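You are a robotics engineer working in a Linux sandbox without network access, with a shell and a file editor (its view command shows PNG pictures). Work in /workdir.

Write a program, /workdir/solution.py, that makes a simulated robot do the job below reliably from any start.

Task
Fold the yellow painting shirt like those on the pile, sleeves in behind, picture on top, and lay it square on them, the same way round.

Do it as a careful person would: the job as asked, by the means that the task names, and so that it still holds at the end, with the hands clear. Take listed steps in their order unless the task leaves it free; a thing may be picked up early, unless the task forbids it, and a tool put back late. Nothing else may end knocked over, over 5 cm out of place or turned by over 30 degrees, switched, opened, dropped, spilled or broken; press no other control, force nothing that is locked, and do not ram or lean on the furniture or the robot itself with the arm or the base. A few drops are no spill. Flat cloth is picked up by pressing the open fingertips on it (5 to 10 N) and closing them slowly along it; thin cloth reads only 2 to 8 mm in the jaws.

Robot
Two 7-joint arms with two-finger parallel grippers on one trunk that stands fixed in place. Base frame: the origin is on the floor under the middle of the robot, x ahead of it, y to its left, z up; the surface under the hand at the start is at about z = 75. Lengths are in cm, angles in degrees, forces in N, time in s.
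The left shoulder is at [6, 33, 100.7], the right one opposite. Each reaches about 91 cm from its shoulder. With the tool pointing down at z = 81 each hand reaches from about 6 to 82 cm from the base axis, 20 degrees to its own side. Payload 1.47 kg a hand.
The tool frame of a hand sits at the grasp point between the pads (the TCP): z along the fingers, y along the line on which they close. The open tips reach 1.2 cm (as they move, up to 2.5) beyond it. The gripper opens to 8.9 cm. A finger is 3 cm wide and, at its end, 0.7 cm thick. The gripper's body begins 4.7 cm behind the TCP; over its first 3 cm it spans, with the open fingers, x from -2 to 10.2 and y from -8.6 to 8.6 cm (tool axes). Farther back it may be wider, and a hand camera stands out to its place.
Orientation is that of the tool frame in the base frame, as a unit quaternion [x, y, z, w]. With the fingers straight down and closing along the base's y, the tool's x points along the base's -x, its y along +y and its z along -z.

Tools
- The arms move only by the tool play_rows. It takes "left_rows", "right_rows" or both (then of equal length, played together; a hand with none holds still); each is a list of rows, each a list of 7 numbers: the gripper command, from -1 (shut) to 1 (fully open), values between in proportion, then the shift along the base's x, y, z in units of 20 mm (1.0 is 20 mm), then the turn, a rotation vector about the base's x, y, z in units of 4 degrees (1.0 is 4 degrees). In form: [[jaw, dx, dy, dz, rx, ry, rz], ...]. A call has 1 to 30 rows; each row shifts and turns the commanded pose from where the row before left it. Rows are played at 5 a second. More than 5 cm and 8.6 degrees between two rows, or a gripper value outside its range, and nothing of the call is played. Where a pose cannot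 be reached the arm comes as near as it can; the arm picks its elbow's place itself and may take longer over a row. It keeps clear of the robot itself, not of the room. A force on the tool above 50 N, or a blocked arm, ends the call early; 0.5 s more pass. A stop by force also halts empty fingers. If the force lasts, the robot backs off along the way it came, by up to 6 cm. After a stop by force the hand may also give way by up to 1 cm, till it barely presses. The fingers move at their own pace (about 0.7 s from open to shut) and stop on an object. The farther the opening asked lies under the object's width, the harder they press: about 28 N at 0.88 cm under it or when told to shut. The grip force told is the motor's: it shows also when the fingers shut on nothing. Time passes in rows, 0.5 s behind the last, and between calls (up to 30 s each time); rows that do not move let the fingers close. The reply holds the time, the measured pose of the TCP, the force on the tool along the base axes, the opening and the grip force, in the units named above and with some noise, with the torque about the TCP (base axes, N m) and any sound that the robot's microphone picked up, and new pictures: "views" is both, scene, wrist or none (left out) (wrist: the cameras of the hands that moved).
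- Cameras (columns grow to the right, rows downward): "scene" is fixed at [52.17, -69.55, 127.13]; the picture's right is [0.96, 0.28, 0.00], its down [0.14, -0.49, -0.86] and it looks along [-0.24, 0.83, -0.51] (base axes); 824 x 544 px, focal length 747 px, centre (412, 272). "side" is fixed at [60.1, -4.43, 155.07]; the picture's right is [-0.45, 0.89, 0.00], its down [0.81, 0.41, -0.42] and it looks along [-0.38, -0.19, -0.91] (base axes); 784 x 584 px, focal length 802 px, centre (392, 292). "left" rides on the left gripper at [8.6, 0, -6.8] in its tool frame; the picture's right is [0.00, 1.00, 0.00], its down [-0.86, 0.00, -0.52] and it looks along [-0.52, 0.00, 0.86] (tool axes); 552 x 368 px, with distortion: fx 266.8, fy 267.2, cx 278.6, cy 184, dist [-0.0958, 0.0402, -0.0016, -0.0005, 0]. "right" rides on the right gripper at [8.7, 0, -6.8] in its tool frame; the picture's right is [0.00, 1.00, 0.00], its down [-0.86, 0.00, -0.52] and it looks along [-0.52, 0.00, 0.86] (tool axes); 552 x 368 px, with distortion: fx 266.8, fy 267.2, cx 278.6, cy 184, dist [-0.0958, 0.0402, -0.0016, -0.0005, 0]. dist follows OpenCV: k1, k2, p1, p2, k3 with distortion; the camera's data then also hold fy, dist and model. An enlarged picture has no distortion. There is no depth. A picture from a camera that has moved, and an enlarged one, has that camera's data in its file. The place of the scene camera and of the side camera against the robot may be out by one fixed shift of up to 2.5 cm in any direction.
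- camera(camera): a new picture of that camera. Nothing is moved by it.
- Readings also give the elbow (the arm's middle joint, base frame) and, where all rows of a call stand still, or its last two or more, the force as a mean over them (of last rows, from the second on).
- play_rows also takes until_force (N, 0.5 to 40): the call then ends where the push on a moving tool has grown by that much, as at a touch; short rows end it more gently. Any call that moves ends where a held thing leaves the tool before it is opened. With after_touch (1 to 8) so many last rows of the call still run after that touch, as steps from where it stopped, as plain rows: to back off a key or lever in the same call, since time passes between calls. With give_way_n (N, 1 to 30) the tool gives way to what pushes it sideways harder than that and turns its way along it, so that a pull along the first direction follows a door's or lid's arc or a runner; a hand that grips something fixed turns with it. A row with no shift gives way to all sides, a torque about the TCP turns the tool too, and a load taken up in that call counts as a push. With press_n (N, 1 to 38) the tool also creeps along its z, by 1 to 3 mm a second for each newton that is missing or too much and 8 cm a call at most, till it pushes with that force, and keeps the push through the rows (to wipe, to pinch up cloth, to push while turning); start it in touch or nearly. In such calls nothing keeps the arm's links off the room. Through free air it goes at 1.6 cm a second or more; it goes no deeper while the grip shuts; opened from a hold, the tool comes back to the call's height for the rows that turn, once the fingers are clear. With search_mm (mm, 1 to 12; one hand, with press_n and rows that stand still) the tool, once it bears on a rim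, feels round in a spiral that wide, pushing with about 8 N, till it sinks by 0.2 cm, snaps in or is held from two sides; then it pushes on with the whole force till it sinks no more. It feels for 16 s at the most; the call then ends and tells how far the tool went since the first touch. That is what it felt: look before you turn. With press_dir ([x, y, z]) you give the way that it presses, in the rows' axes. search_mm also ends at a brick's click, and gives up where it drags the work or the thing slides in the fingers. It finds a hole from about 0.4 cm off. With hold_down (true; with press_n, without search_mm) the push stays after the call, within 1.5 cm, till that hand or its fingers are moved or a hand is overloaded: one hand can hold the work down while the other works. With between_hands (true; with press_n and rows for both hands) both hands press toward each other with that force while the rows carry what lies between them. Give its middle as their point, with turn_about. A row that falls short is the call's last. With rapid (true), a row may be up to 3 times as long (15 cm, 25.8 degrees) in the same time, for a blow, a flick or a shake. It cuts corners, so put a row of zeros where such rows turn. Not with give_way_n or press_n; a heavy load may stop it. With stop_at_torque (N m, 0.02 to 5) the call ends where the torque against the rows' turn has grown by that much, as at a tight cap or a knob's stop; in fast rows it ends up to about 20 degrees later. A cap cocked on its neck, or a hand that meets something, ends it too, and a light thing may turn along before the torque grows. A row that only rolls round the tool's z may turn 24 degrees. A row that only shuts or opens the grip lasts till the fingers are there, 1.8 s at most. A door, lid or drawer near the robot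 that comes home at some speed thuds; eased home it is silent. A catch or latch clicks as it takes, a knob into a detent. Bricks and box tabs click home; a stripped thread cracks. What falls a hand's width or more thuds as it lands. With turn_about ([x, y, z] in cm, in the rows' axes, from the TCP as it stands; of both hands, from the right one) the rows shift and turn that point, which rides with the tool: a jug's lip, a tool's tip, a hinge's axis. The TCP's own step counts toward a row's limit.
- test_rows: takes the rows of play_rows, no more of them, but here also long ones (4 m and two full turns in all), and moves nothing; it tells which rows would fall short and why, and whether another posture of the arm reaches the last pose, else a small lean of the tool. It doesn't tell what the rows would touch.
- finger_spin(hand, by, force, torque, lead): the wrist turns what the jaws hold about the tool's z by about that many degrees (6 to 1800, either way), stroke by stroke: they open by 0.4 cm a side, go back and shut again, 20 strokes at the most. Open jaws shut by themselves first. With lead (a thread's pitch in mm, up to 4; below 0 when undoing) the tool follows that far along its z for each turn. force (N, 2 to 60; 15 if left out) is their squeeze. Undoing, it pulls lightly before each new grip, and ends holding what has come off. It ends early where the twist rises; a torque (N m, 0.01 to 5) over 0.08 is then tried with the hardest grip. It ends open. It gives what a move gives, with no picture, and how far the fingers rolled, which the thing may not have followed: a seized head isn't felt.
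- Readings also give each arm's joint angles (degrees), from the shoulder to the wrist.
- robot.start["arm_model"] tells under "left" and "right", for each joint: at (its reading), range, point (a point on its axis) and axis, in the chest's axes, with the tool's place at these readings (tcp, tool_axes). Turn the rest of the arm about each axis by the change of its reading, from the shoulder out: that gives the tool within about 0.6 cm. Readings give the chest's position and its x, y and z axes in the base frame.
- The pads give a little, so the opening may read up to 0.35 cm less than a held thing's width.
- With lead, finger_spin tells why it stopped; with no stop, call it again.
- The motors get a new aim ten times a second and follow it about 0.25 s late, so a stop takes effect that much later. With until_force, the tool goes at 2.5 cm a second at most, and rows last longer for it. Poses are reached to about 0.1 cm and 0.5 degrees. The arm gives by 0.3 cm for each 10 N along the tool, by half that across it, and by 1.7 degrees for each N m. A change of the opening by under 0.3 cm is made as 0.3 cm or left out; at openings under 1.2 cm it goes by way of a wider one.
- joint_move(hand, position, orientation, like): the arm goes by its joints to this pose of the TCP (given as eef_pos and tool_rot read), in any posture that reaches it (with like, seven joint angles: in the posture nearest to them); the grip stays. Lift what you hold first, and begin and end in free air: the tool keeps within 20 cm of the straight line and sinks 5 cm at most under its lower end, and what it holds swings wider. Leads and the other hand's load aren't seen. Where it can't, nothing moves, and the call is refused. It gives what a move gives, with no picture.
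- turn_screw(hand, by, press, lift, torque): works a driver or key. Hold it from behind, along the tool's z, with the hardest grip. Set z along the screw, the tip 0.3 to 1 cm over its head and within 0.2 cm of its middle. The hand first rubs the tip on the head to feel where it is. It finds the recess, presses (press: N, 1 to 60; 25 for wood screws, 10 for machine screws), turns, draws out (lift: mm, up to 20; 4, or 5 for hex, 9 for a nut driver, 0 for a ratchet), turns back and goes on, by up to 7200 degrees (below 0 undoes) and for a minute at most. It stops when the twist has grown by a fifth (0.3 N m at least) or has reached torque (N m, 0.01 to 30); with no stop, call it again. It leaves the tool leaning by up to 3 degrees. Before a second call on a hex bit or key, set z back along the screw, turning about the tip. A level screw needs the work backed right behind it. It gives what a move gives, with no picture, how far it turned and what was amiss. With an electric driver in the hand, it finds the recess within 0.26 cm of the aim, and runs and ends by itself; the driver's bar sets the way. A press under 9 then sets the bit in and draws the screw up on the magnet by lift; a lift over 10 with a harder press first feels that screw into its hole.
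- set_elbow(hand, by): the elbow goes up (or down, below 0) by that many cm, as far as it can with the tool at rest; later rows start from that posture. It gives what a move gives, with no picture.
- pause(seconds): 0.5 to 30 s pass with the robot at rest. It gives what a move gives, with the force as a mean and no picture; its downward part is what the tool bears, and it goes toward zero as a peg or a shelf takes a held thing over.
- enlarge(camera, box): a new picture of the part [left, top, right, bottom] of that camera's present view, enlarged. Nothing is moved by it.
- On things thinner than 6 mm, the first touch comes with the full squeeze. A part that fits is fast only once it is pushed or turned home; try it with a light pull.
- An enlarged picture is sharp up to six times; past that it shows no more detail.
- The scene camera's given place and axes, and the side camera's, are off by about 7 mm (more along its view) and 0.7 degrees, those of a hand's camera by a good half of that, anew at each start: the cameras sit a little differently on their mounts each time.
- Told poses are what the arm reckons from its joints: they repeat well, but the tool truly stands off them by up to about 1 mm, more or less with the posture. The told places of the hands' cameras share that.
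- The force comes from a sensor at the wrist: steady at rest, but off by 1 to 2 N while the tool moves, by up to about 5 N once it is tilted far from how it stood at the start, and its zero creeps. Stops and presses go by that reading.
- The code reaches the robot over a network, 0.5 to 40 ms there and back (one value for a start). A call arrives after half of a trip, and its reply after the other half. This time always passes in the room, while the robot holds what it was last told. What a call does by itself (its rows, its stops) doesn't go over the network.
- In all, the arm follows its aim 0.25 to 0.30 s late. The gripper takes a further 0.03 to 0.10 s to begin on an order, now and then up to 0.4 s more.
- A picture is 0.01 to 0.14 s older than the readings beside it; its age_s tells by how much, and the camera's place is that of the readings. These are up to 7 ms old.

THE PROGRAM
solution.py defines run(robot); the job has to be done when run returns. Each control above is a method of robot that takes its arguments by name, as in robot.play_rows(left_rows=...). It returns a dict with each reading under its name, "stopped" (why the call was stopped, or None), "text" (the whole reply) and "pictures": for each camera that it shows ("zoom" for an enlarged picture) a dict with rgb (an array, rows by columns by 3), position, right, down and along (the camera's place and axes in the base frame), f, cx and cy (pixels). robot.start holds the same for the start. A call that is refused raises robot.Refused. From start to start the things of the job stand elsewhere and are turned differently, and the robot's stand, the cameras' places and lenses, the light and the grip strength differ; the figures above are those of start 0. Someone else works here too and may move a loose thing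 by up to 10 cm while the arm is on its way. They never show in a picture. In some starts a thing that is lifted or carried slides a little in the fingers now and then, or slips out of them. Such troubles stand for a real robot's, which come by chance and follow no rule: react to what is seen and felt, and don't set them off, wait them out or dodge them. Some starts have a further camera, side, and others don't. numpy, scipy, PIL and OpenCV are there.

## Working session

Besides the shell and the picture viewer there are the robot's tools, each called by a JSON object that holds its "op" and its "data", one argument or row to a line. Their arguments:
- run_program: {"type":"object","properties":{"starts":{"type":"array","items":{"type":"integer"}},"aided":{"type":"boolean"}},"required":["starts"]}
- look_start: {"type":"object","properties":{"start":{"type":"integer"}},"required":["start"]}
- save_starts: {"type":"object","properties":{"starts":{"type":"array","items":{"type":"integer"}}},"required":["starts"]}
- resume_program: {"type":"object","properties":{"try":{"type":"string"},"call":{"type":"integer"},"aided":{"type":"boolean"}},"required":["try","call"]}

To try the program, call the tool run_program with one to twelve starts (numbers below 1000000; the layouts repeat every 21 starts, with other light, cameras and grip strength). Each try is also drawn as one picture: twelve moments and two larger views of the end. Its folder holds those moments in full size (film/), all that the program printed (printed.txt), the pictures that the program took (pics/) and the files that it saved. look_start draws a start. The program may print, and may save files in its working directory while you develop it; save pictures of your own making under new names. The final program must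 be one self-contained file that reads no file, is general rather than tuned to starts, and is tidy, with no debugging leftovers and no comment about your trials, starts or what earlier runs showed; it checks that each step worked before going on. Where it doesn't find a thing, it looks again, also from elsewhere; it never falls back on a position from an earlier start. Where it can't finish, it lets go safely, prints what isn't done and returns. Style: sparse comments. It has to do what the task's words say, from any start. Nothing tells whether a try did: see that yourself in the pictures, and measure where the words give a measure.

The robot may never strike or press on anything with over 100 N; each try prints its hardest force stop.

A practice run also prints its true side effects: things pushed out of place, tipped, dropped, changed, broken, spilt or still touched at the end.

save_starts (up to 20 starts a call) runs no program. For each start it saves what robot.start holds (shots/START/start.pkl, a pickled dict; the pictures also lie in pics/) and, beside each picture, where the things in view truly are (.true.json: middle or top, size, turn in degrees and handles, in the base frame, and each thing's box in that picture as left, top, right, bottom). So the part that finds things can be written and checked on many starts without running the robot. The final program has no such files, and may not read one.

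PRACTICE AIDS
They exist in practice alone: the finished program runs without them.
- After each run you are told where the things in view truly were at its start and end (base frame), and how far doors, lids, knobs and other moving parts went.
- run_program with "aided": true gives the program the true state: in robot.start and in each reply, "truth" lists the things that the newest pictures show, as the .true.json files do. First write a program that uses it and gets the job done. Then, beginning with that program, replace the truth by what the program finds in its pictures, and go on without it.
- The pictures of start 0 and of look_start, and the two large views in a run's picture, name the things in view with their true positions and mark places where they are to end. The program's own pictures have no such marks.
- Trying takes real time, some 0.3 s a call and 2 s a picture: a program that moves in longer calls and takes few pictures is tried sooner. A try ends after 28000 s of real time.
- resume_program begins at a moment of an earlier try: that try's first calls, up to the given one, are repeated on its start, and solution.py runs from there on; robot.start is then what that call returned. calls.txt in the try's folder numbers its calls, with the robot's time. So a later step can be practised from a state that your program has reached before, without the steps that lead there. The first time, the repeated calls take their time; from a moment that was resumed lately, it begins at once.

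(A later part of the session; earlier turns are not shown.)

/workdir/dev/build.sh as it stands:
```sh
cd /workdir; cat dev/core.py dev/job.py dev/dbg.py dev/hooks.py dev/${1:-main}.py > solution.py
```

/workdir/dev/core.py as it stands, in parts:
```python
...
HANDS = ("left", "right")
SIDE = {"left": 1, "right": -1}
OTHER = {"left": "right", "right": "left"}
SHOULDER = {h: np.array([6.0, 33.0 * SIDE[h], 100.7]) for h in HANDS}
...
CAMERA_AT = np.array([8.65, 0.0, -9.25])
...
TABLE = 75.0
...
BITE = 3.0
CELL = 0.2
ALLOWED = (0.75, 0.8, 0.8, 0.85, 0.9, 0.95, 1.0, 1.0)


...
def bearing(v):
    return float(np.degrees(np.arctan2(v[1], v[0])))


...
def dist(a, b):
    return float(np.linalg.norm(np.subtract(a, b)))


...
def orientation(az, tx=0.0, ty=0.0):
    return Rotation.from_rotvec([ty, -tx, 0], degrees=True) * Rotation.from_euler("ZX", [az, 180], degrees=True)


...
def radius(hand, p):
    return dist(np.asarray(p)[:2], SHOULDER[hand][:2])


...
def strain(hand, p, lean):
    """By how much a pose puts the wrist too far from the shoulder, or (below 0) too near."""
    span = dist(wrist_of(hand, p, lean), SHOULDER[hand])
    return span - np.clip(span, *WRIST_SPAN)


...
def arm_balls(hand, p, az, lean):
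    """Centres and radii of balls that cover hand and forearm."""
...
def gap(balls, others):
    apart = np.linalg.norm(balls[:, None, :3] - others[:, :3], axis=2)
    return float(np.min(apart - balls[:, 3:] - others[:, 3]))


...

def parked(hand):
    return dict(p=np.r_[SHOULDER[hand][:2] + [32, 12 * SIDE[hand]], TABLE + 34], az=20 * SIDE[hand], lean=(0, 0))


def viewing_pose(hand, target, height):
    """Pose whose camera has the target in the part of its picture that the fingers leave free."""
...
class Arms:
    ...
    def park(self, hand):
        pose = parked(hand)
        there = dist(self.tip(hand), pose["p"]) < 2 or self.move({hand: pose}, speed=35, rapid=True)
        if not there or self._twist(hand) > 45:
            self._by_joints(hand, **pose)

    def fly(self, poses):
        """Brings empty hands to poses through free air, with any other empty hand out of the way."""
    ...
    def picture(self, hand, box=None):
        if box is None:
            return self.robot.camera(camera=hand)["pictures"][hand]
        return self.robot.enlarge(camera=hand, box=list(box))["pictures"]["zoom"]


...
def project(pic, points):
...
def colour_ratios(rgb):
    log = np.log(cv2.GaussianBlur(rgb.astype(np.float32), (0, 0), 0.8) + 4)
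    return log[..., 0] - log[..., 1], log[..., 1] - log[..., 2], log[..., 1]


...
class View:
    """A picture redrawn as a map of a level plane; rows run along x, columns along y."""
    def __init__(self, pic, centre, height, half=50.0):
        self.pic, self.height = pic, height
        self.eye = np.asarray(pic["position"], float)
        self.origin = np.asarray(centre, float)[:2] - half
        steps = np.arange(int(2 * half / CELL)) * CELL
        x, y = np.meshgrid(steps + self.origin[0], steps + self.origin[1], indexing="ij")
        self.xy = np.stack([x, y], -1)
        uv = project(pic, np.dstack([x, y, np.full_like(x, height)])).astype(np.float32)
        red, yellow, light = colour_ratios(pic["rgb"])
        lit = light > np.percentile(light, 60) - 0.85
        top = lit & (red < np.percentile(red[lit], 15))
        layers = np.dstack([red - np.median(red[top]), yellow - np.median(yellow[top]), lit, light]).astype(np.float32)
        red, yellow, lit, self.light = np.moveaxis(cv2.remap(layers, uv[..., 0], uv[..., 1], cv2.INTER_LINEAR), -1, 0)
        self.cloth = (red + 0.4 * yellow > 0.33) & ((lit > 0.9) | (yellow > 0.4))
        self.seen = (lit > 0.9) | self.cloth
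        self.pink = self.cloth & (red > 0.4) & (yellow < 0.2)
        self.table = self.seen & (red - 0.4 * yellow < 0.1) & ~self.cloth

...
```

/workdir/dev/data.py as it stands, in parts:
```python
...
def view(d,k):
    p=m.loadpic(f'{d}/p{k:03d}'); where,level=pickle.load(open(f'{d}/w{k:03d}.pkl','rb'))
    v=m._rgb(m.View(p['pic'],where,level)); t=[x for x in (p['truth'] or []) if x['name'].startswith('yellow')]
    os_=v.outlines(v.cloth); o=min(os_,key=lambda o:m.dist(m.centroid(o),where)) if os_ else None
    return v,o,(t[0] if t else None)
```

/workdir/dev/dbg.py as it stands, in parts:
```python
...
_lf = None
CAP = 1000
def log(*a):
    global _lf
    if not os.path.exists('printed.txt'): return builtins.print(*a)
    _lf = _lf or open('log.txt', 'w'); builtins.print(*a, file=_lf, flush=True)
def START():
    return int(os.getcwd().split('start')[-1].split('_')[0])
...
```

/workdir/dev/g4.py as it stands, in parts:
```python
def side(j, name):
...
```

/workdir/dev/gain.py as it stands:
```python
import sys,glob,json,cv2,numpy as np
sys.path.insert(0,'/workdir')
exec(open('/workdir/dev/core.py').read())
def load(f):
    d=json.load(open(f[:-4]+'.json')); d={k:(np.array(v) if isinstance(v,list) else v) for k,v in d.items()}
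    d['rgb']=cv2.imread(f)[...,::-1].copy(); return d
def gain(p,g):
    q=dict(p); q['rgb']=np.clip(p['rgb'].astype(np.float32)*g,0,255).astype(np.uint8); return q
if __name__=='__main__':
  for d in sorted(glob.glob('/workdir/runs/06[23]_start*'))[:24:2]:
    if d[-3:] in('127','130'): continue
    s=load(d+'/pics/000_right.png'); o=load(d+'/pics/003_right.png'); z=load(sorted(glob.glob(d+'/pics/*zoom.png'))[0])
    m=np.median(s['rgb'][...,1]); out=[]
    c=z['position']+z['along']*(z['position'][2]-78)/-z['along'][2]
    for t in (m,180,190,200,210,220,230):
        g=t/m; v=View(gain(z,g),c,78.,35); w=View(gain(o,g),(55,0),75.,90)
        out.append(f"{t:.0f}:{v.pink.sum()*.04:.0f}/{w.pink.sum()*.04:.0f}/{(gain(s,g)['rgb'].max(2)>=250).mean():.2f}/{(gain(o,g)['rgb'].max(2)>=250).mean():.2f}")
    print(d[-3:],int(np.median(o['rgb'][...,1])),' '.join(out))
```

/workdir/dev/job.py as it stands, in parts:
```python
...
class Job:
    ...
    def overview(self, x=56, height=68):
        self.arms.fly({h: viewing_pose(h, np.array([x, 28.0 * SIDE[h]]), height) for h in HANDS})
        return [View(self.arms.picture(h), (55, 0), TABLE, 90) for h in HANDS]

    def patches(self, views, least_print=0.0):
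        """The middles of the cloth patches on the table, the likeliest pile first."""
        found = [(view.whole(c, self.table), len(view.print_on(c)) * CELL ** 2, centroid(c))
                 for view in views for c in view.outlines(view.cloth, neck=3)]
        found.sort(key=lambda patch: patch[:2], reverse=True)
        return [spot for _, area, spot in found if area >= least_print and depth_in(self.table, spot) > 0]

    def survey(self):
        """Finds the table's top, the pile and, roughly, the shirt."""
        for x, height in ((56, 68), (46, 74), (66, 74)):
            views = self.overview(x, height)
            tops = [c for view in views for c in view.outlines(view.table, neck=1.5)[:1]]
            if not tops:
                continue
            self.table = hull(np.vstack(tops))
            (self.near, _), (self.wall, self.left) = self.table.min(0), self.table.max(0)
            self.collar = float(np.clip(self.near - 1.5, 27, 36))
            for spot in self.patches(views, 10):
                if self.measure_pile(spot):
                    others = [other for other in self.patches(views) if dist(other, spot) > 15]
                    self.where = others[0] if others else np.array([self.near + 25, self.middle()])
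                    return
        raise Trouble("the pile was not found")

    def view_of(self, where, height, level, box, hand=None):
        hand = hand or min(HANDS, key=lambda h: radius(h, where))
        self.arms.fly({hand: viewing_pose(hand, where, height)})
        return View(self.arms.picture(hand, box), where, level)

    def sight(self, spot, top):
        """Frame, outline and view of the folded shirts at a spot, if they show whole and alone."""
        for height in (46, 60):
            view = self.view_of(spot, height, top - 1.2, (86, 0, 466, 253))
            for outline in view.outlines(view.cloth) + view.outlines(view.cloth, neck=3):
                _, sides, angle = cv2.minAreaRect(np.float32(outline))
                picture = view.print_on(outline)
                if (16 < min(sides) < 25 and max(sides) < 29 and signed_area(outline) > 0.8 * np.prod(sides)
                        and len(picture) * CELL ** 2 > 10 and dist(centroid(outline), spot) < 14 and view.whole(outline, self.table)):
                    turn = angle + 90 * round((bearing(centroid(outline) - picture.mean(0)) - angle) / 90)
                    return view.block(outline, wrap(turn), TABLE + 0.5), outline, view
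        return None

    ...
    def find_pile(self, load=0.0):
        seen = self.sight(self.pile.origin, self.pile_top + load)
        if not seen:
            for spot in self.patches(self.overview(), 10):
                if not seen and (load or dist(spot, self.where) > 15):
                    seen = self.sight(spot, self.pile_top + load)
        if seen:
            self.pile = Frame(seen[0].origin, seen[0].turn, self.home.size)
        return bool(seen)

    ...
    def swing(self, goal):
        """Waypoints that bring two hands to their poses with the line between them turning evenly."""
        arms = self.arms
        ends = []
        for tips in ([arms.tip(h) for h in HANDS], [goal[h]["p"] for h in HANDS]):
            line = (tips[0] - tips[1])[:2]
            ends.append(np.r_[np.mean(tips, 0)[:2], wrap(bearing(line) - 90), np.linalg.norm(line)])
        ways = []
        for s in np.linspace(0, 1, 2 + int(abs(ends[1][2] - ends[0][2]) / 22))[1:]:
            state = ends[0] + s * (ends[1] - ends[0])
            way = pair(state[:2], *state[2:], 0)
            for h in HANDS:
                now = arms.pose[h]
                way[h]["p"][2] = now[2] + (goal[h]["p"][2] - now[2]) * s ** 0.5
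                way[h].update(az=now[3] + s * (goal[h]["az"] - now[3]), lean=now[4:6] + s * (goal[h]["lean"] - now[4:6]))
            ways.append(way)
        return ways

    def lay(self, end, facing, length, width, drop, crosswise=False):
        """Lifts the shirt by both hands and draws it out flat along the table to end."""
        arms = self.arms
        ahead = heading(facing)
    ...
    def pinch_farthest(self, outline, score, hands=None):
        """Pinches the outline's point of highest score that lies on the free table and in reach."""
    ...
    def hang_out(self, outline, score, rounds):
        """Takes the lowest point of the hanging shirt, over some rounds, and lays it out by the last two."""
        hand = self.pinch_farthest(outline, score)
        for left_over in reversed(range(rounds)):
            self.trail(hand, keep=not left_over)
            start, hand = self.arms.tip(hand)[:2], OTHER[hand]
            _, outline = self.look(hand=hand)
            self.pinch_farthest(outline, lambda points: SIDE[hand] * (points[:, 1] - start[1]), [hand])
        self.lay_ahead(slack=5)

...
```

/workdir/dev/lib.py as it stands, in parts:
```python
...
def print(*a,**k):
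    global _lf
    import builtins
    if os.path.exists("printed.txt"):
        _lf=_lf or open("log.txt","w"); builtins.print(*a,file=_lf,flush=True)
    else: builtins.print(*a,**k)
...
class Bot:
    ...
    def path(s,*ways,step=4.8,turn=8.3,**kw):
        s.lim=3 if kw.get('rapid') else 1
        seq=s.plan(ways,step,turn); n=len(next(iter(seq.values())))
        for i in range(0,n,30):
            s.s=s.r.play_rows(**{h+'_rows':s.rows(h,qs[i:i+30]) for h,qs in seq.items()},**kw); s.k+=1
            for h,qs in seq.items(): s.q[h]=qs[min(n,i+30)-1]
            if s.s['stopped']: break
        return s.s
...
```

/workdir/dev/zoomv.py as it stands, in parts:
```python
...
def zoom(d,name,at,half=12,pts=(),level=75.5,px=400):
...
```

```bash
cd /workdir; cat > dev/gain2.py <<'E'
import sys; sys.path.insert(0,'/workdir/dev')
from gain import *
R=[]
for d in sorted(glob.glob('/workdir/runs/06[23]_start*')+glob.glob('/workdir/runs/055_start*')):
    if d[-3:] in('130',): continue
    s=load(d+'/pics/000_right.png'); o=load(d+'/pics/003_right.png'); zs=sorted(glob.glob(d+'/pics/*zoom.png'))
    row=[d[-3:],int(np.median(s['rgb'][...,1]))]
    for p,c,h,half in ((o,(55,0),75.,90),(load(zs[0]),None,78.,35)):
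        if c is None: c=p['position']+p['along']*(p['position'][2]-78)/-p['along'][2]
        red,yel,light=colour_ratios(p['rgb']); lit=light>np.percentile(light,60)-.85; top=lit&(red<np.percentile(red[lit],15))
        r=red-np.median(red[top]); y=yel-np.median(yel[top])
        pk=cv2.erode(((r>0.33)&(y<0.2)&lit).astype(np.uint8),np.ones((5,5)))>0
        ye=cv2.erode(((r>0.2)&(y>0.5)&lit).astype(np.uint8),np.ones((5,5)))>0
        v=View(p,c,h,half)
        row+=['| T',int(np.exp(np.median(light[top]))-4),'P',np.median(p['rgb'][pk],0).astype(int).tolist(),round(float(np.median(r[pk])),2),round(float(np.median(y[pk])),2),'Y',np.median(p['rgb'][ye],0).astype(int).tolist(),int(v.pink.sum()*.04)]
    R.append(row)
for r in sorted(R,key=lambda r:r[3])[::1]: print(*[str(x).replace(' ','') for x in r])
E
python3 dev/gain2.py
```

```text
103 132 |T 124 P [206,135,119] 0.58 -0.05 Y [174,144,67] 69 |T 133 P [219,142,124] 0.59 -0.04 Y [180,148,68] 65
114 125 |T 129 P [193,137,127] 0.57 -0.05 Y [166,148,73] 71 |T 119 P [179,124,113] 0.6 -0.04 Y [157,140,68] 66
120 148 |T 130 P [224,155,139] 0.54 -0.05 Y [183,156,75] 72 |T 133 P [224,150,133] 0.58 -0.05 Y [189,160,76] 68
147 152 |T 138 P [236,160,147] 0.53 -0.04 Y [205,170,85] 70 |T 130 P [217,143,130] 0.57 -0.04 Y [184,151,73] 67
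112 141 |T 141 P [245,163,147] 0.56 -0.05 Y [201,166,82] 70 |T 112 P [185,119,106] 0.6 -0.04 Y [157,129,61] 65
132 146 |T 141 P [243,165,142] 0.53 -0.05 Y [204,169,78] 70 |T 137 P [236,155,131] 0.58 -0.05 Y [205,169,77] 67
111 130 |T 142 P [243,162,138] 0.56 -0.05 Y [206,170,78] 69 |T 116 P [204,132,110] 0.59 -0.04 Y [173,142,63] 64
121 159 |T 142 P [233,161,140] 0.52 -0.05 Y [207,173,81] 69 |T 128 P [222,146,126] 0.58 -0.05 Y [189,156,71] 65
123 149 |T 143 P [231,163,144] 0.53 -0.05 Y [205,175,83] 70 |T 127 P [205,137,120] 0.59 -0.05 Y [175,148,68] 66
125 139 |T 144 P [221,148,130] 0.56 -0.03 Y [192,161,76] 67 |T 125 P [201,132,115] 0.59 -0.05 Y [172,144,67] 63
106 142 |T 145 P [229,161,145] 0.51 -0.04 Y [198,166,82] 70 |T 140 P [226,153,138] 0.55 -0.05 Y [192,160,77] 67
128 135 |T 145 P [233,168,161] 0.55 -0.04 Y [202,178,94] 69 |T 134 P [212,147,141] 0.6 -0.05 Y [178,157,81] 64
101 154 |T 146 P [254,171,151] 0.5 -0.04 Y [218,175,84] 72 |T 131 P [231,146,128] 0.57 -0.05 Y [193,153,71] 70
136 140 |T 148 P [239,159,136] 0.55 -0.05 Y [205,170,78] 69 |T 126 P [203,131,111] 0.59 -0.04 Y [168,139,62] 64
126 155 |T 149 P [236,167,152] 0.55 -0.05 Y [205,179,89] 65 |T 142 P [227,157,143] 0.58 -0.05 Y [191,167,81] 65
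124 145 |T 149 P [254,167,143] 0.54 -0.05 Y [216,175,80] 70 |T 146 P [239,151,127] 0.58 -0.04 Y [203,163,73] 66
113 162 |T 150 P [245,168,152] 0.55 -0.05 Y [205,173,85] 69 |T 132 P [223,148,133] 0.58 -0.05 Y [194,163,79] 66
131 141 |T 153 P [255,179,158] 0.51 -0.05 Y [228,190,91] 69 |T 140 P [235,154,136] 0.59 -0.05 Y [202,168,79] 66
116 152 |T 157 P [245,166,141] 0.52 -0.04 Y [217,178,82] 66 |T 143 P [233,152,128] 0.57 -0.05 Y [202,166,75] 62
117 169 |T 157 P [251,181,160] 0.48 -0.04 Y [227,192,93] 65 |T 149 P [249,166,146] 0.56 -0.05 Y [218,182,86] 63
119 156 |T 160 P [252,180,165] 0.51 -0.04 Y [215,184,93] 69 |T 134 P [220,148,135] 0.59 -0.05 Y [179,153,74] 65
107 149 |T 161 P [252,174,149] 0.55 -0.05 Y [228,195,90] 69 |T 137 P [219,147,124] 0.59 -0.04 Y [188,160,72] 65
110 155 |T 162 P [255,189,169] 0.48 -0.05 Y [231,198,96] 69 |T 164 P [255,183,163] 0.51 -0.05 Y [230,196,94] 65
100 160 |T 163 P [255,191,170] 0.47 -0.05 Y [231,200,97] 67 |T 140 P [237,163,144] 0.56 -0.06 Y [203,173,81] 65
115 151 |T 165 P [250,178,161] 0.52 -0.04 Y [217,188,93] 69 |T 152 P [231,157,141] 0.58 -0.04 Y [192,167,80] 65
104 158 |T 167 P [255,165,138] 0.52 -0.04 Y [232,181,82] 69 |T 161 P [255,169,140] 0.5 -0.04 Y [235,183,82] 65
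109 170 |T 167 P [252,194,184] 0.52 -0.04 Y [223,207,109] 69 |T 152 P [230,169,161] 0.57 -0.05 Y [193,178,91] 64
146 151 |T 167 P [242,172,152] 0.51 -0.03 Y [217,186,89] 70 |T 139 P [215,147,129] 0.56 -0.05 Y [188,160,75] 67
105 161 |T 168 P [255,194,178] 0.45 -0.04 Y [236,201,102] 60 |T 147 P [239,162,149] 0.57 -0.05 Y [209,177,88] 64
118 164 |T 171 P [255,193,170] 0.4 -0.05 Y [247,205,98] 35 |T 160 P [254,183,159] 0.46 -0.06 Y [239,195,90] 65
129 146 |T 171 P [251,178,159] 0.52 -0.03 Y [223,193,94] 70 |T 129 P [201,136,120] 0.6 -0.05 Y [180,156,73] 65
122 167 |T 172 P [255,198,182] 0.42 -0.04 Y [239,206,104] 54 |T 140 P [225,155,141] 0.55 -0.04 Y [191,162,79] 64
108 166 |T 173 P [254,181,167] 0.54 -0.04 Y [224,199,100] 69 |T 154 P [227,158,142] 0.6 -0.04 Y [206,183,91] 64
102 167 |T 180 P [255,205,189] 0.42 -0.05 Y [252,221,113] 57 |T 152 P [245,169,155] 0.58 -0.05 Y [208,181,89] 70
127 253 |T 247 P [-9223372036854775808,-9223372036854775808,-9223372036854775808] nan nan Y [250,206,96] 0 |T 229 P [255,161,127] 0.56 0.03 Y [252,204,94] 5
numpy/_core/fromnumeric.py:3860: RuntimeWarning: Mean of empty slice.
  return _methods._mean(a, axis=axis, dtype=dtype,
numpy/_core/_methods.py:136: RuntimeWarning: invalid value encountered in divide
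  ret = um.true_divide(
/workdir/dev/gain2.py:15: RuntimeWarning: invalid value encountered in cast
  row+=['| T',int(np.exp(np.median(light[top]))-4),'P',np.median(p['rgb'][pk],0).astype(int).tolist(),round(float(np.median(r[pk])),2),round(float(np.median(y[pk])),2),'Y',np.median(p['rgb'][ye],0).astype(int).tolist(),int(v.pink.sum()*.04)]
numpy/_core/_methods.py:144: RuntimeWarning: invalid value encountered in divide
  ret = ret.dtype.type(ret / rcount)
```

```bash
cd /workdir; cp dev/core.py dev/core_v7.py; cp dev/job.py dev/job_v7.py; head -c 900 dev/tables.json; echo; python3 - <<'E'
import json,glob,numpy as np,pickle
for s in range(21):
    fs=[f for k in (s,s+147,s+168,s+21) for f in glob.glob(f'/workdir/shots/{k}/pics/*side.true.json')+glob.glob(f'/workdir/shots/{k}/pics/*right.true.json')+glob.glob(f'/workdir/shots/{k}/pics/*scene.true.json')]
    got=None
    for f in fs:
        d=json.load(open(f)); d=d if isinstance(d,list) else d.get('things',d)
        for t in d:
            if t['name'].startswith('folded'): got=t
    print(s,got and (got['centre'],got['yaw']))
E
```

```text
[[20, 85, -75, 21], [19, 84, -70, 26], [34, 99, -80, 16], [34, 99, -41, 55], [30, 95, -77, 19], [23, 88, -69, 27], [30, 95, -70, 26], [30, 95, -60, 36], [18, 83, -69, 27], [18, 83, -58, 38], [36, 101, -38, 58], [28, 93, -47, 49], [36, 101, -85, 11], [35, 100, -70, 26], [40, 105, -60, 36], [30, 95, -66, 30], [35, 100, -85, 11], [27, 92, -65, 31], [31, 96, -76, 20], [20, 85, -71, 25], [20, 85, -55, 41]]
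0 ([36.0, -58.2, 78.1], -95.0)
1 ([38.4, -40.9, 76.0], -72.0)
2 ([54.5, -50.9, 76.0], -85.0)
3 ([69.5, -5.1, 76.0], -59.0)
4 ([48.0, -55.6, 76.0], -86.0)
5 ([42.9, -51.0, 76.0], -79.0)
6 ([59.9, -48.9, 76.0], -103.0)
7 ([46.4, -33.9, 76.0], -85.0)
8 ([49.8, -54.6, 76.0], -99.0)
9 ([45.8, -38.1, 76.0], -105.0)
10 ([54.2, -12.8, 76.0], -117.0)
11 ([63.5, -22.7, 76.0], -108.0)
12 ([61.4, -62.6, 76.0], -82.0)
13 ([62.9, -42.9, 76.0], -62.0)
14 ([63.9, -29.9, 76.0], -75.0)
15 ([56.0, -40.6, 76.0], -73.0)
16 ([67.9, -63.0, 76.0], -119.0)
17 ([49.4, -42.4, 76.0], -85.0)
18 ([51.5, -45.2, 76.0], -95.0)
19 ([39.1, -39.2, 76.0], -88.0)
20 ([47.0, -21.6, 76.0], -61.0)
```

```bash
cd /workdir; python3 - <<'E'
import re
c=open('dev/core.py').read(); j=open('dev/job.py').read()
def rep(s,a,b):
    assert s.count(a)==1,(a,s.count(a)); return s.replace(a,b)
c=rep(c,'''def parked(hand):
    return dict(p=np.r_[SHOULDER[hand][:2] + [32, 12 * SIDE[hand]], TABLE + 34], az=20 * SIDE[hand], lean=(0, 0))
''','''def parked(hand, wide):
    offset = np.array([22, 31] if wide else [32, 12]) * [1, SIDE[hand]]
    return dict(p=np.r_[SHOULDER[hand][:2] + offset, TABLE + 34], az=bearing(offset), lean=(0, 0))
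''')
c=rep(c,'''        for h in HANDS:
            self._read_pose(h)

    def _read_pose''','''        for h in HANDS:
            self._read_pose(h)
        self.eyes = self._usable_cameras()

    def _usable_cameras(self):
        """The hands whose pictures are not so bright that colours wash out; one at least."""
        glare = {h: np.median(self.picture(h)["rgb"][..., 1]) for h in HANDS}
        return [h for h in HANDS if glare[h] <= max(GLARE, min(glare.values()))]

    def _read_pose''')
c=rep(c,"        pose = parked(hand)\n","        pose = parked(hand, wide=hand not in self.eyes)\n")
c=rep(c,"CELL = 0.2\n","CELL = 0.2\nGLARE = 195\n")
c=rep(c,'''    log = np.log(cv2.GaussianBlur(rgb.astype(np.float32), (0, 0), 0.8) + 4)
    return log[..., 0] - log[..., 1], log[..., 1] - log[..., 2], log[..., 1]
''','''    red, green, blue = np.log(np.moveaxis(cv2.GaussianBlur(rgb.astype(np.float32), (0, 0), 0.8), -1, 0) + 4)
    clipped = (red > np.log(254)) & (green < np.log(239))
    return red - green + 0.06 * clipped, green - blue, green
''')
c=rep(c,"self.cloth & (red > 0.4) & (yellow < 0.2)","self.cloth & (red > 0.36) & (yellow < 0.2)")
j=rep(j,'''        self.arms.fly({h: viewing_pose(h, np.array([x, 28.0 * SIDE[h]]), height) for h in HANDS})
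        return [View(self.arms.picture(h), (55, 0), TABLE, 90) for h in HANDS]
''','''        eyes, views = self.arms.eyes, []
        for y in (28.0,) if len(eyes) == 2 else (28.0, -40.0):
            self.arms.fly({h: viewing_pose(h, np.array([x, y * SIDE[h]]), height) for h in eyes})
            views += [View(self.arms.picture(h), (55, 0), TABLE, 90) for h in eyes]
        return views
''')
j=rep(j,'''        hand = hand or min(HANDS, key=lambda h: radius(h, where))
        self.arms.fly({hand: viewing_pose''','''        hand = min(self.arms.eyes, key=lambda h: (h != hand, radius(h, where)))
        self.arms.fly({hand: viewing_pose''')
j=rep(j,'''        """Frame, outline and view of the folded shirts at a spot, if they show whole and alone."""''','''        """Frame and outline of the folded shirts at a spot, and a view of their top, if they show whole and alone."""''')
j=rep(j,"TABLE + 0.5), outline, view\n","TABLE + 0.5), outline, View(view.pic, spot, top)\n")
j=rep(j,'''        hand = self.pinch_farthest(outline, score)
        for left_over''','''        eyes = self.arms.eyes
        first = None if len(eyes) == 2 else [OTHER[eyes[0]] if rounds % 2 else eyes[0]]
        hand = self.pinch_farthest(outline, score, first)
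        for left_over''')
j=j.replace("self.patches(views, 10)","self.patches(views, 4)").replace("self.patches(self.overview(), 10)","self.patches(self.overview(), 4)")
open('dev/core.py','w').write(c); open('dev/job.py','w').write(j)
E
python3 dev/gain.py; cat > dev/cover.py <<'E'
import sys,json; sys.path.insert(0,'/workdir/dev')
from gain import *
T=json.load(open('/workdir/dev/tables.json'))
P={0:(36,-58.2),1:(38.4,-40.9),2:(54.5,-50.9),4:(48,-55.6),8:(49.8,-54.6),12:(61.4,-62.6),16:(67.9,-63),13:(62.9,-42.9),3:(69.5,-5.1)}
def cam(h,t,height):
    p=viewing_pose(h,np.array(t,float),height); R=orientation(p['az'],*p['lean'])
    return dict(position=p['p']+R.apply(CAMERA_AT),right=R.apply([0,1,0]),down=R.apply([-.856,0,-.517]),along=R.apply([-.517,0,.856]),f=267,cx=278,cy=184,dist=[-.0958,.04,0,0,0]),p
for x,hh in ((56,68),(46,74),(66,74)):
    c,p=cam('left',(x,-40),hh); print(x,hh,c['position'].round(0),p['lean'].round(0),strain('left',p['p'],p['lean']))
    for k,q in P.items():
        a,b,l,r=T[k]
        print('  ',k,'pile',project(c,[*q,79]).round(0),'table',project(c,[(a,l,75),(b,l,75),(a,0,75),(b,0,75)]).round(0).tolist())
for k,q in list(P.items())+[('x',(60,-72))]:
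  for hh in (46,60):
    c,p=cam('left',q,hh); print(k,hh,c['position'].round(0),np.linalg.norm(p['lean']).round(0),round(strain('left',p['p'],p['lean']),1),'obl',round(np.degrees(np.arctan2(dist(c['position'][:2],q),hh))),'gap',round(gap(arm_balls('left',p['p'],p['az'],p['lean']),arm_balls('right',**parked('right',True))),1))
E
python3 dev/cover.py
```

```text
112 140 141:66/71/0.00/0.00 180:65/69/0.05/0.03 190:65/46/0.08/0.04 200:65/19/0.16/0.07 210:65/13/0.22/0.10 220:65/10/0.24/0.14 230:65/8/0.27/0.24
114 127 125:67/72/0.00/0.00 180:67/72/0.03/0.03 190:67/72/0.08/0.06 200:67/70/0.13/0.10 210:67/55/0.21/0.13 220:66/26/0.28/0.15 230:58/16/0.35/0.24
116 155 152:63/68/0.00/0.00 180:63/67/0.03/0.05 190:62/60/0.04/0.07 200:62/26/0.12/0.09 210:59/15/0.16/0.12 220:32/12/0.20/0.18 230:13/9/0.24/0.27
118 169 164:66/71/0.02/0.03 180:66/55/0.04/0.05 190:62/18/0.06/0.06 200:14/13/0.11/0.09 210:12/11/0.14/0.14 220:11/9/0.20/0.23 230:11/7/0.27/0.33
120 131 148:69/73/0.00/0.00 180:69/73/0.05/0.01 190:69/73/0.11/0.02 200:68/72/0.18/0.03 210:67/64/0.21/0.04 220:63/26/0.23/0.08 230:16/17/0.26/0.11
125 142 139:63/68/0.00/0.00 180:63/68/0.04/0.04 190:63/67/0.08/0.07 200:63/61/0.15/0.13 210:63/36/0.22/0.15 220:63/16/0.26/0.18 230:60/13/0.28/0.29
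122 171 167:65/70/0.01/0.02 180:65/67/0.05/0.04 190:65/27/0.09/0.05 200:65/16/0.15/0.08 210:65/12/0.22/0.11 220:65/10/0.25/0.16 230:64/8/0.28/0.29
124 149 145:67/71/0.00/0.00 180:66/65/0.07/0.07 190:64/28/0.14/0.11 200:54/16/0.23/0.14 210:20/13/0.30/0.18 220:12/10/0.32/0.26 230:12/9/0.34/0.37
128 140 135:65/71/0.00/0.00 180:65/63/0.04/0.05 190:64/27/0.05/0.06 200:64/15/0.08/0.09 210:58/12/0.14/0.21 220:15/10/0.19/0.36 230:12/8/0.26/0.44
132 141 146:68/72/0.00/0.00 180:67/70/0.04/0.03 190:67/63/0.05/0.04 200:65/21/0.10/0.06 210:36/15/0.16/0.08 220:13/12/0.19/0.14 230:12/10/0.22/0.24
146 164 151:67/71/0.00/0.00 180:67/70/0.02/0.07 190:67/59/0.05/0.11 200:67/28/0.11/0.14 210:67/15/0.20/0.18 220:66/12/0.26/0.31 230:56/9/0.28/0.49
56 68 [ 44. -22. 143.] [ 22. -33.] 0.0
   0 pile [383. 121.] table [[455.0, 112.0], [264.0, -4.0], [307.0, 352.0], [102.0, 201.0]]
   1 pile [339. 170.] table [[450.0, 127.0], [257.0, 9.0], [311.0, 355.0], [105.0, 204.0]]
   2 pile [307. 104.] table [[420.0, 71.0], [237.0, -36.0], [260.0, 319.0], [65.0, 172.0]]
   4 pile [338. 104.] table [[428.0, 87.0], [241.0, -24.0], [273.0, 329.0], [75.0, 180.0]]
   8 pile [330. 103.] table [[451.0, 132.0], [258.0, 13.0], [314.0, 357.0], [108.0, 206.0]]
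   12 pile [309.  57.] table [[422.0, 55.0], [241.0, -50.0], [253.0, 314.0], [59.0, 168.0]]
   16 pile [290.  44.] table [[425.0, 57.0], [243.0, -49.0], [256.0, 317.0], [62.0, 170.0]]
   13 pile [262. 111.] table [[401.0, 96.0], [215.0, -16.0], [256.0, 317.0], [62.0, 170.0]]
   3 pile [151. 219.] table [[350.0, 183.0], [157.0, 57.0], [260.0, 319.0], [65.0, 172.0]]
46 74 [ 34. -17. 149.] [ 20. -36.] 0.0
   0 pile [339.  98.] table [[405.0, 85.0], [226.0, -0.0], [292.0, 312.0], [94.0, 195.0]]
   1 pile [304. 144.] table [[402.0, 99.0], [221.0, 12.0], [295.0, 314.0], [97.0, 196.0]]
   2 pile [270.  90.] table [[371.0, 52.0], [199.0, -26.0], [245.0, 286.0], [58.0, 172.0]]
   4 pile [298.  86.] table [[379.0, 65.0], [204.0, -15.0], [259.0, 293.0], [68.0, 179.0]]
   8 pile [291.  86.] table [[404.0, 103.0], [222.0, 15.0], [298.0, 316.0], [99.0, 198.0]]
   12 pile [269.  49.] table [[372.0, 38.0], [202.0, -38.0], [239.0, 282.0], [53.0, 169.0]]
   16 pile [251.  39.] table [[375.0, 40.0], [204.0, -37.0], [242.0, 284.0], [55.0, 171.0]]
   13 pile [231.  99.] table [[356.0, 75.0], [181.0, -6.0], [242.0, 284.0], [55.0, 171.0]]
   3 pile [139. 204.] table [[316.0, 156.0], [134.0, 62.0], [245.0, 286.0], [58.0, 172.0]]
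66 74 [ 44. -14. 149.] [ 29. -36.] 0.0
   0 pile [399. 150.] table [[464.0, 147.0], [300.0, 37.0], [318.0, 361.0], [139.0, 200.0]]
   1 pile [358. 190.] table [[459.0, 161.0], [293.0, 47.0], [321.0, 364.0], [142.0, 202.0]]
   2 pile [333. 130.] table [[433.0, 110.0], [278.0, 10.0], [275.0, 324.0], [109.0, 171.0]]
   4 pile [360. 132.] table [[440.0, 124.0], [281.0, 20.0], [287.0, 334.0], [117.0, 179.0]]
   8 pile [353. 131.] table [[460.0, 165.0], [293.0, 50.0], [325.0, 366.0], [144.0, 205.0]]
   12 pile [337.  90.] table [[436.0, 97.0], [282.0, -1.0], [269.0, 319.0], [105.0, 167.0]]
   16 pile [320.  78.] table [[438.0, 99.0], [284.0, 1.0], [272.0, 321.0], [107.0, 169.0]]
   13 pile [293. 133.] table [[416.0, 130.0], [258.0, 25.0], [272.0, 321.0], [107.0, 169.0]]
   3 pile [184. 219.] table [[367.0, 203.0], [202.0, 79.0], [275.0, 324.0], [109.0, 171.0]]
0 46 [ 31. -43. 121.] 41.0 0.0 obl 19 gap 7.3
0 60 [ 29. -37. 135.] 42.0 0.0 obl 20 gap 5.3
1 46 [ 37. -37. 121.] 27.0 0.0 obl 5 gap 13.1
1 60 [ 34. -30. 135.] 33.0 0.0 obl 11 gap 11.9
2 46 [ 46. -37. 121.] 41.0 0.0 obl 19 gap 19.7
2 60 [ 42. -30. 135.] 43.0 0.0 obl 22 gap 18.4
4 46 [ 40. -39. 121.] 43.0 0.0 obl 21 gap 14.8
4 60 [ 38. -34. 135.] 43.0 0.0 obl 22 gap 12.9
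8 46 [ 43. -40. 121.] 41.0 0.0 obl 19 gap 15.9
8 60 [ 39. -33. 135.] 43.0 0.0 obl 22 gap 14.3
12 46 [ 47. -38. 121.] 53.0 0.0 obl 31 gap 20.2
12 60 [ 44. -33. 135.] 51.0 0.0 obl 30 gap 18.6
16 46 [ 51. -36. 121.] 56.0 0.0 obl 35 gap 23.1
16 60 [ 47. -31. 135.] 54.0 0.0 obl 32 gap 22.1
13 46 [ 55. -32. 121.] 39.0 0.0 obl 17 gap 27.0
13 60 [ 50. -25. 135.] 42.0 0.0 obl 20 gap 26.4
3 46 [ 70.  -5. 121.] 22.0 0.0 obl 0 gap 42.2
3 60 [ 64.  -2. 135.] 27.0 0.0 obl 6 gap 42.1
x 46 [ 44. -42. 121.] 58.0 0.0 obl 36 gap 15.9
x 60 [ 42. -36. 135.] 55.0 0.0 obl 34 gap 15.1
```

```bash
cd /workdir; cat > dev/m9.py <<'E'

@guarded
def run(robot):
    job = Job(robot)
    if START() < 21: job.arms.eyes = ['left']
    elif START() < 42: job.arms.eyes = ['right']
    log('EYES', job.arms.eyes)
    job.run()
E
sed -i 's/^CAP = 1000/CAP = 1100/' dev/dbg.py; cat dev/mock2.py | head -50; sh dev/build.sh; timeout 500 python3 dev/mock2.py 3 16 2>&1 | tail -8; sh dev/build.sh m9
```

```text
import sys,os; sys.path.insert(0,'/workdir/dev')
from mock import *
m=load(); J=m.Job; R=[None]
def after(name,g):
    f=getattr(J,name)
    def h(self,*a,**k):
        r=f(self,*a,**k); g(self,R[0],*a,**k); return r
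    setattr(J,name,h)
def rect(F,a,b,w): return F.world([(a,w),(b,w),(b,-w),(a,-w)])
def ho(j,r,*a): r.flat(j.where,np.random.choice([0,0,0,180,90,-90])+np.random.uniform(-20,20),np.random.rand()<.5)
after('hang_out',ho)
def lay(j,r,end,facing,length,width,drop=None,crosswise=False):
    r.flat(end-19*m.heading(facing),facing+180,abs(facing)>45)
after('lay',lay)
cnt=[0]
def fi(j,r,shirt,*a,**k):
    cnt[0]+=1
    if cnt[0]%4==0: r.cloth=rect(shirt,0,42.5,9)
after('fold_in',fi)
def fc(j,r,shirt,o):
    F=m.Frame(j.where,shirt.turn); r.cloth=rect(F,-10.5,10.5,9.5); r.pink=None
after('fold_hem_over',fc)
def tr(j,r,folded,F,level): r.cloth=rect(F,-11,11,9.5); r.pink=rect(F,-10,0,4)
after('transfer',tr)
fp=J.sight
def sight(self,spot,top):
    if self.pile is not None:
        if getattr(R[0],'on',0): R[0].cloth=rect(self.pile,-11,11,9.5); R[0].pink=None
        R[0].pile=dict(centre=[*self.pile.origin,79.2],yaw=self.pile.turn-90)
    return fp(self,spot,top)
J.sight=sight
after('pat',lambda j,r,*a: setattr(r,'on',1))
for n in map(int,sys.argv[1:]):
    os.makedirs(f'/tmp/mock/0_start{n}',exist_ok=True); os.chdir(f'/tmp/mock/0_start{n}'); print('=====',n); R[0]=Mock(n); cnt[0]=0; np.random.seed(n)
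    t=thing(R[0].things,'yellow')[0]; t.setdefault('neck',[0,0,0]); t.setdefault('own_corners',[[0,0,0]]*4)
    m.run(R[0])
#716 push t=832.2(+0.7,1r) R=24 |r [ 73.7 -42.6  82.2] e=0.0 F[0 0 0] w=8.9 J[1,55,-9,60,-7,68,-81] 
#717 push t=833.5(+1.3,4r) R=24 |r [ 73.6 -42.6  96.2] e=0.0 F[0 0 0] w=8.9 J[1,45,-8,54,-9,78,-83] 
>> find_pile call 717 (2.50)
#718 fly t=835.4(+1.9,7r) R=24 |r [ 63.2 -60.8 111.5] e=0.0 F[0 0 0] w=8.9 J[-15,15,-14,82,4,62,-3] 
LOOK v339_Ppush call 719 corners=[[55.7,-27.1,75.5],[61.8,-38.0,78.1],[78.1,-37.6,75.7],[69.4,-18.3,75.8]] top_z=82.3 own_corners=[[73.79951297207155,6.081734123531393,75.0],[79.1826064797464,-24.447306219847054,75.0],[39.82484761249978,8.722210161126455,75.0],[48.15996014051244,-38.54856198345953,75.0]] lies_open=0.24 neck=[66.0,-18.1,75.1]
<< find_pile True F([ 68.1 -63.2],-27,[23.7 19.7]) [([67.0, -63.4, 78.1], -26.0), ([67.9, -63.0, 76.0], -29.0)]
#720 park t=836.9(+1.5,5r) R=24 |r [ 38.  -45.  111.4] e=0.0 F[0 0 0] w=8.9 J[-16,-26,-3,117,-2,88,2] 
Not done: the shirt was not found
```

{"op": "run_program", "data": {
  "starts": [127,130,167,169,0,12,16,3,10,8,24,37]
}}

```text
start 127: the program ran to its end; ended at 543 s after 231 calls; force stops 0; side effects: none; picture: runs/070_start127/film.png
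truly, at the start (base frame, cm): yellow painting shirt middle [50.0, -8.1, 77.6], its own corners (two of the hem, then the upper outer ends) [[51.8, -8.5, 75.1], [47.6, -3.3, 75.1], [44.9, 0.0, 75.5], [57.5, -14.4, 75.1]], the middle of its top edge [48.3, 3.3, 75.1], 24% lying open; folded painting shirt middle [37.6, -41.8, 78.1], turned -69.0 degrees; folded painting shirt middle [38.4, -41.0, 76.0], turned -72.0 degrees
truly, at the end (base frame, cm): yellow painting shirt middle [36.9, -42.1, 80.7], its own corners (two of the hem, then the upper outer ends) [[44.7, -36.8, 79.8], [46.4, -45.5, 80.0], [42.3, -45.9, 81.7], [41.5, -41.2, 80.7]], the middle of its top edge [47.2, -39.1, 79.3], 26% lying open; folded painting shirt middle [37.6, -41.8, 78.1], turned -69.0 degrees; folded painting shirt middle [38.4, -41.0, 76.0], turned -72.0 degrees

start 130: the program ran to its end; ended at 452 s after 195 calls; force stops 0; side effects: none; picture: runs/070_start130/film.png
truly, at the start (base frame, cm): yellow painting shirt middle [57.9, -21.3, 77.6], its own corners (two of the hem, then the upper outer ends) [[59.5, -22.3, 75.1], [57.3, -16.0, 75.1], [55.8, -12.0, 75.5], [63.0, -29.8, 75.1]], the middle of its top edge [60.1, -10.0, 75.1], 24% lying open; folded painting shirt middle [46.8, -56.5, 78.1], turned -83.0 degrees; folded painting shirt middle [48.0, -55.6, 76.0], turned -86.0 degrees
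truly, at the end (base frame, cm): yellow painting shirt middle [45.6, -57.9, 80.6], its own corners (two of the hem, then the upper outer ends) [[55.0, -54.0, 80.0], [52.9, -62.1, 80.4], [47.4, -59.1, 80.0], [45.5, -58.0, 80.3]], the middle of its top edge [57.2, -56.4, 79.3], 28% lying open; folded painting shirt middle [46.7, -56.6, 78.1], turned -86.0 degrees; folded painting shirt middle [47.9, -56.2, 76.0], turned -87.0 degrees

start 167: the program ran to its end; ended at 777 s after 342 calls; force stops 0; side effects: none; picture: runs/070_start167/film.png
truly, at the start (base frame, cm): yellow painting shirt middle [45.9, 4.6, 77.6], its own corners (two of the hem, then the upper outer ends) [[47.5, 3.6, 75.1], [45.3, 9.9, 75.1], [44.0, 13.9, 75.5], [50.8, -4.0, 75.1]], the middle of its top edge [48.3, 15.8, 75.1], 24% lying open; folded painting shirt middle [46.5, -22.1, 78.1], turned -59.0 degrees; folded painting shirt middle [47.0, -21.6, 76.0], turned -61.0 degrees
truly, at the end (base frame, cm): yellow painting shirt middle [45.3, -24.8, 80.5], its own corners (two of the hem, then the upper outer ends) [[52.8, -16.8, 80.5], [54.4, -22.6, 80.8], [48.5, -26.8, 80.8], [43.7, -19.8, 80.0]], the middle of its top edge [54.7, -19.9, 80.4], 26% lying open; folded painting shirt middle [47.5, -23.8, 78.1], turned -59.0 degrees; folded painting shirt middle [48.1, -23.3, 76.0], turned -62.0 degrees

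start 169: the program ran to its end; ended at 341 s after 163 calls; force stops 0; side effects: none; picture: runs/070_start169/film.png
truly, at the start (base frame, cm): yellow painting shirt middle [50.0, -8.1, 77.6], its own corners (two of the hem, then the upper outer ends) [[51.8, -8.5, 75.1], [47.6, -3.3, 75.1], [44.9, 0.0, 75.5], [57.5, -14.4, 75.1]], the middle of its top edge [48.3, 3.3, 75.1], 24% lying open; folded painting shirt middle [37.6, -41.8, 78.1], turned -69.0 degrees; folded painting shirt middle [38.4, -41.0, 76.0], turned -72.0 degrees
truly, at the end (base frame, cm): yellow painting shirt middle [37.1, -42.2, 80.5], its own corners (two of the hem, then the upper outer ends) [[42.8, -33.8, 79.5], [45.5, -44.1, 79.6], [41.6, -42.9, 80.5], [40.4, -36.7, 80.1]], the middle of its top edge [47.9, -38.0, 79.3], 28% lying open; folded painting shirt middle [37.5, -41.9, 78.1], turned -70.0 degrees; folded painting shirt middle [38.3, -41.0, 76.0], turned -72.0 degrees

start 0: the program ran to its end; ended at 1103 s after 487 calls; force stops 0; side effects: smock pile was pushed out of place; smock is still touched; picture: runs/070_start0/film.png
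truly, at the start (base frame, cm): yellow painting shirt middle [46.1, -20.8, 77.6], its own corners (two of the hem, then the upper outer ends) [[47.7, -21.8, 75.1], [45.5, -15.5, 75.1], [44.0, -11.5, 75.5], [51.2, -29.3, 75.1]], the middle of its top edge [48.2, -9.5, 75.1], 24% lying open; folded painting shirt middle [36.0, -58.2, 78.1], turned -95.0 degrees; folded painting shirt middle [37.0, -58.3, 76.0], turned -98.0 degrees
truly, at the end (base frame, cm): yellow painting shirt middle [48.9, -8.5, 76.0], its own corners (two of the hem, then the upper outer ends) [[33.6, 7.9, 76.2], [63.3, 7.8, 76.2], [66.0, -17.3, 77.2], [31.4, -18.0, 75.5]], the middle of its top edge [49.4, -26.2, 75.3], 68% lying open
EXC RuntimeError('time cap')

start 12: the program ran to its end; ended at 1054 s after 456 calls; force stops 0; side effects: none; picture: runs/070_start12/film.png
truly, at the start (base frame, cm): yellow painting shirt middle [60.1, -31.1, 77.6], its own corners (two of the hem, then the upper outer ends) [[61.7, -32.2, 75.1], [59.8, -25.8, 75.1], [58.5, -21.7, 75.5], [64.7, -39.9, 75.1]], the middle of its top edge [62.9, -19.9, 75.1], 24% lying open
truly, at the end (base frame, cm): yellow painting shirt middle [58.2, -63.7, 80.6], its own corners (two of the hem, then the upper outer ends) [[67.1, -60.3, 80.0], [69.1, -65.5, 79.8], [59.9, -57.8, 80.5], [58.8, -65.9, 79.6]], the middle of its top edge [69.2, -62.5, 79.3], 26% lying open

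start 16: the program ran to its end; ended at 1101 s after 464 calls; force stops 0; side effects: smock pile was pushed out of place; picture: runs/070_start16/film.png
truly, at the start (base frame, cm): yellow painting shirt middle [67.2, -29.5, 77.6], its own corners (two of the hem, then the upper outer ends) [[69.0, -30.0, 75.1], [65.0, -24.6, 75.1], [62.5, -21.2, 75.5], [74.5, -36.1, 75.1]], the middle of its top edge [66.0, -18.1, 75.1], 24% lying open; folded painting shirt middle [67.0, -63.3, 78.1], turned -116.0 degrees; folded painting shirt middle [67.9, -62.9, 76.0], turned -119.0 degrees
truly, at the end (base frame, cm): yellow painting shirt middle [49.5, -4.8, 78.8], its own corners (two of the hem, then the upper outer ends) [[50.1, -0.2, 75.1], [47.6, -8.6, 75.2], [59.5, -5.0, 80.1], [55.4, 0.1, 79.7]], the middle of its top edge [54.7, 2.4, 82.2], 16% lying open
EXC RuntimeError('time cap')

start 3: the program ran to its end; ended at 1103 s after 458 calls; force stops 0; side effects: smock pile was pushed out of place; picture: runs/070_start3/film.png
truly, at the start (base frame, cm): yellow painting shirt middle [62.6, 30.9, 77.6], its own corners (two of the hem, then the upper outer ends) [[64.4, 30.5, 75.1], [60.1, 35.6, 75.1], [57.4, 38.8, 75.5], [70.3, 24.7, 75.1]], the middle of its top edge [60.6, 42.2, 75.1], 24% lying open; folded painting shirt middle [69.0, -5.6, 78.1], turned -56.0 degrees; folded painting shirt middle [69.5, -5.0, 76.0], turned -59.0 degrees
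truly, at the end (base frame, cm): yellow painting shirt middle [63.4, 10.6, 76.7], its own corners (two of the hem, then the upper outer ends) [[69.3, 27.6, 75.2], [51.3, 9.7, 75.2], [58.1, 7.5, 75.5], [56.0, 24.8, 75.1]], the middle of its top edge [56.4, 2.0, 75.3], 32% lying open; folded painting shirt middle [73.3, -18.6, 78.1], turned -74.0 degrees; folded painting shirt middle [74.1, -18.4, 76.0], turned -75.0 degrees
EXC RuntimeError('time cap')

start 10: the program ran to its end; ended at 494 s after 214 calls; force stops 0; side effects: none; picture: runs/070_start10/film.png
truly, at the start (base frame, cm): yellow painting shirt middle [62.5, 28.9, 77.6], its own corners (two of the hem, then the upper outer ends) [[64.1, 27.9, 75.1], [61.8, 34.2, 75.1], [60.3, 38.2, 75.5], [67.7, 20.5, 75.1]], the middle of its top edge [64.5, 40.2, 75.1], 24% lying open; folded painting shirt middle [53.3, -13.2, 78.1], turned -114.0 degrees; folded painting shirt middle [54.2, -12.8, 76.0], turned -117.0 degrees
truly, at the end (base frame, cm): yellow painting shirt middle [52.4, -12.3, 80.6], its own corners (two of the hem, then the upper outer ends) [[62.7, -13.6, 80.3], [57.5, -18.6, 80.4], [57.5, -14.7, 81.7], [55.9, -11.6, 79.7]], the middle of its top edge [62.6, -16.8, 79.3], 27% lying open

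start 8: the program ran to its end; ended at 620 s after 267 calls; force stops 0; side effects: none; picture: runs/070_start8/film.png
truly, at the start (base frame, cm): yellow painting shirt middle [38.5, -8.7, 77.6], its own corners (two of the hem, then the upper outer ends) [[39.9, -10.1, 75.1], [39.1, -3.4, 75.1], [38.5, 0.8, 75.5], [41.7, -18.1, 75.1]], the middle of its top edge [43.1, 1.8, 75.1], 24% lying open; folded painting shirt middle [48.8, -54.3, 78.1], turned -96.0 degrees; folded painting shirt middle [49.8, -54.6, 76.0], turned -99.0 degrees
truly, at the end (base frame, cm): yellow painting shirt middle [47.9, -55.5, 80.5], its own corners (two of the hem, then the upper outer ends) [[58.7, -53.1, 79.9], [56.0, -60.4, 80.4], [50.9, -59.9, 80.3], [51.3, -51.2, 80.1]], the middle of its top edge [58.6, -56.4, 79.4], 28% lying open; folded painting shirt middle [48.7, -54.4, 78.1], turned -99.0 degrees; folded painting shirt middle [49.5, -55.1, 76.0], turned -100.0 degrees

start 24: the program ran to its end; ended at 1101 s after 463 calls; force stops 0; side effects: smock pile was pushed out of place; picture: runs/070_start24/film.png
truly, at the start (base frame, cm): yellow painting shirt middle [62.6, 30.8, 77.6], its own corners (two of the hem, then the upper outer ends) [[64.4, 30.5, 75.1], [60.1, 35.6, 75.1], [57.4, 38.8, 75.5], [70.3, 24.7, 75.1]], the middle of its top edge [60.6, 42.2, 75.1], 24% lying open; folded painting shirt middle [69.0, -5.6, 78.1], turned -56.0 degrees; folded painting shirt middle [69.5, -5.1, 76.0], turned -59.0 degrees
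truly, at the end (base frame, cm): yellow painting shirt middle [51.4, 29.5, 78.0], its own corners (two of the hem, then the upper outer ends) [[50.8, 19.5, 75.2], [57.2, 22.1, 75.6], [50.9, 41.1, 75.1], [52.7, 24.7, 77.8]], the middle of its top edge [48.8, 26.1, 81.7], 20% lying open; folded painting shirt middle [74.1, -19.9, 78.1], turned -76.0 degrees; folded painting shirt middle [74.9, -19.6, 76.0], turned -77.0 degrees
EXC RuntimeError('time cap')

start 37: the program ran to its end; ended at 430 s after 187 calls; force stops 0; side effects: none; picture: runs/070_start37/film.png
truly, at the start (base frame, cm): yellow painting shirt middle [67.2, -29.5, 77.6], its own corners (two of the hem, then the upper outer ends) [[69.0, -30.0, 75.1], [65.0, -24.6, 75.1], [62.5, -21.3, 75.5], [74.5, -36.2, 75.1]], the middle of its top edge [66.0, -18.1, 75.1], 24% lying open; folded painting shirt middle [67.0, -63.4, 78.1], turned -116.0 degrees; folded painting shirt middle [67.9, -63.0, 76.0], turned -119.0 degrees
truly, at the end (base frame, cm): yellow painting shirt middle [64.6, -63.6, 80.5], its own corners (two of the hem, then the upper outer ends) [[73.1, -66.2, 79.8], [71.3, -71.7, 81.2], [63.7, -67.2, 81.3], [63.5, -68.4, 80.0]], the middle of its top edge [74.6, -69.0, 79.5], 27% lying open
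```

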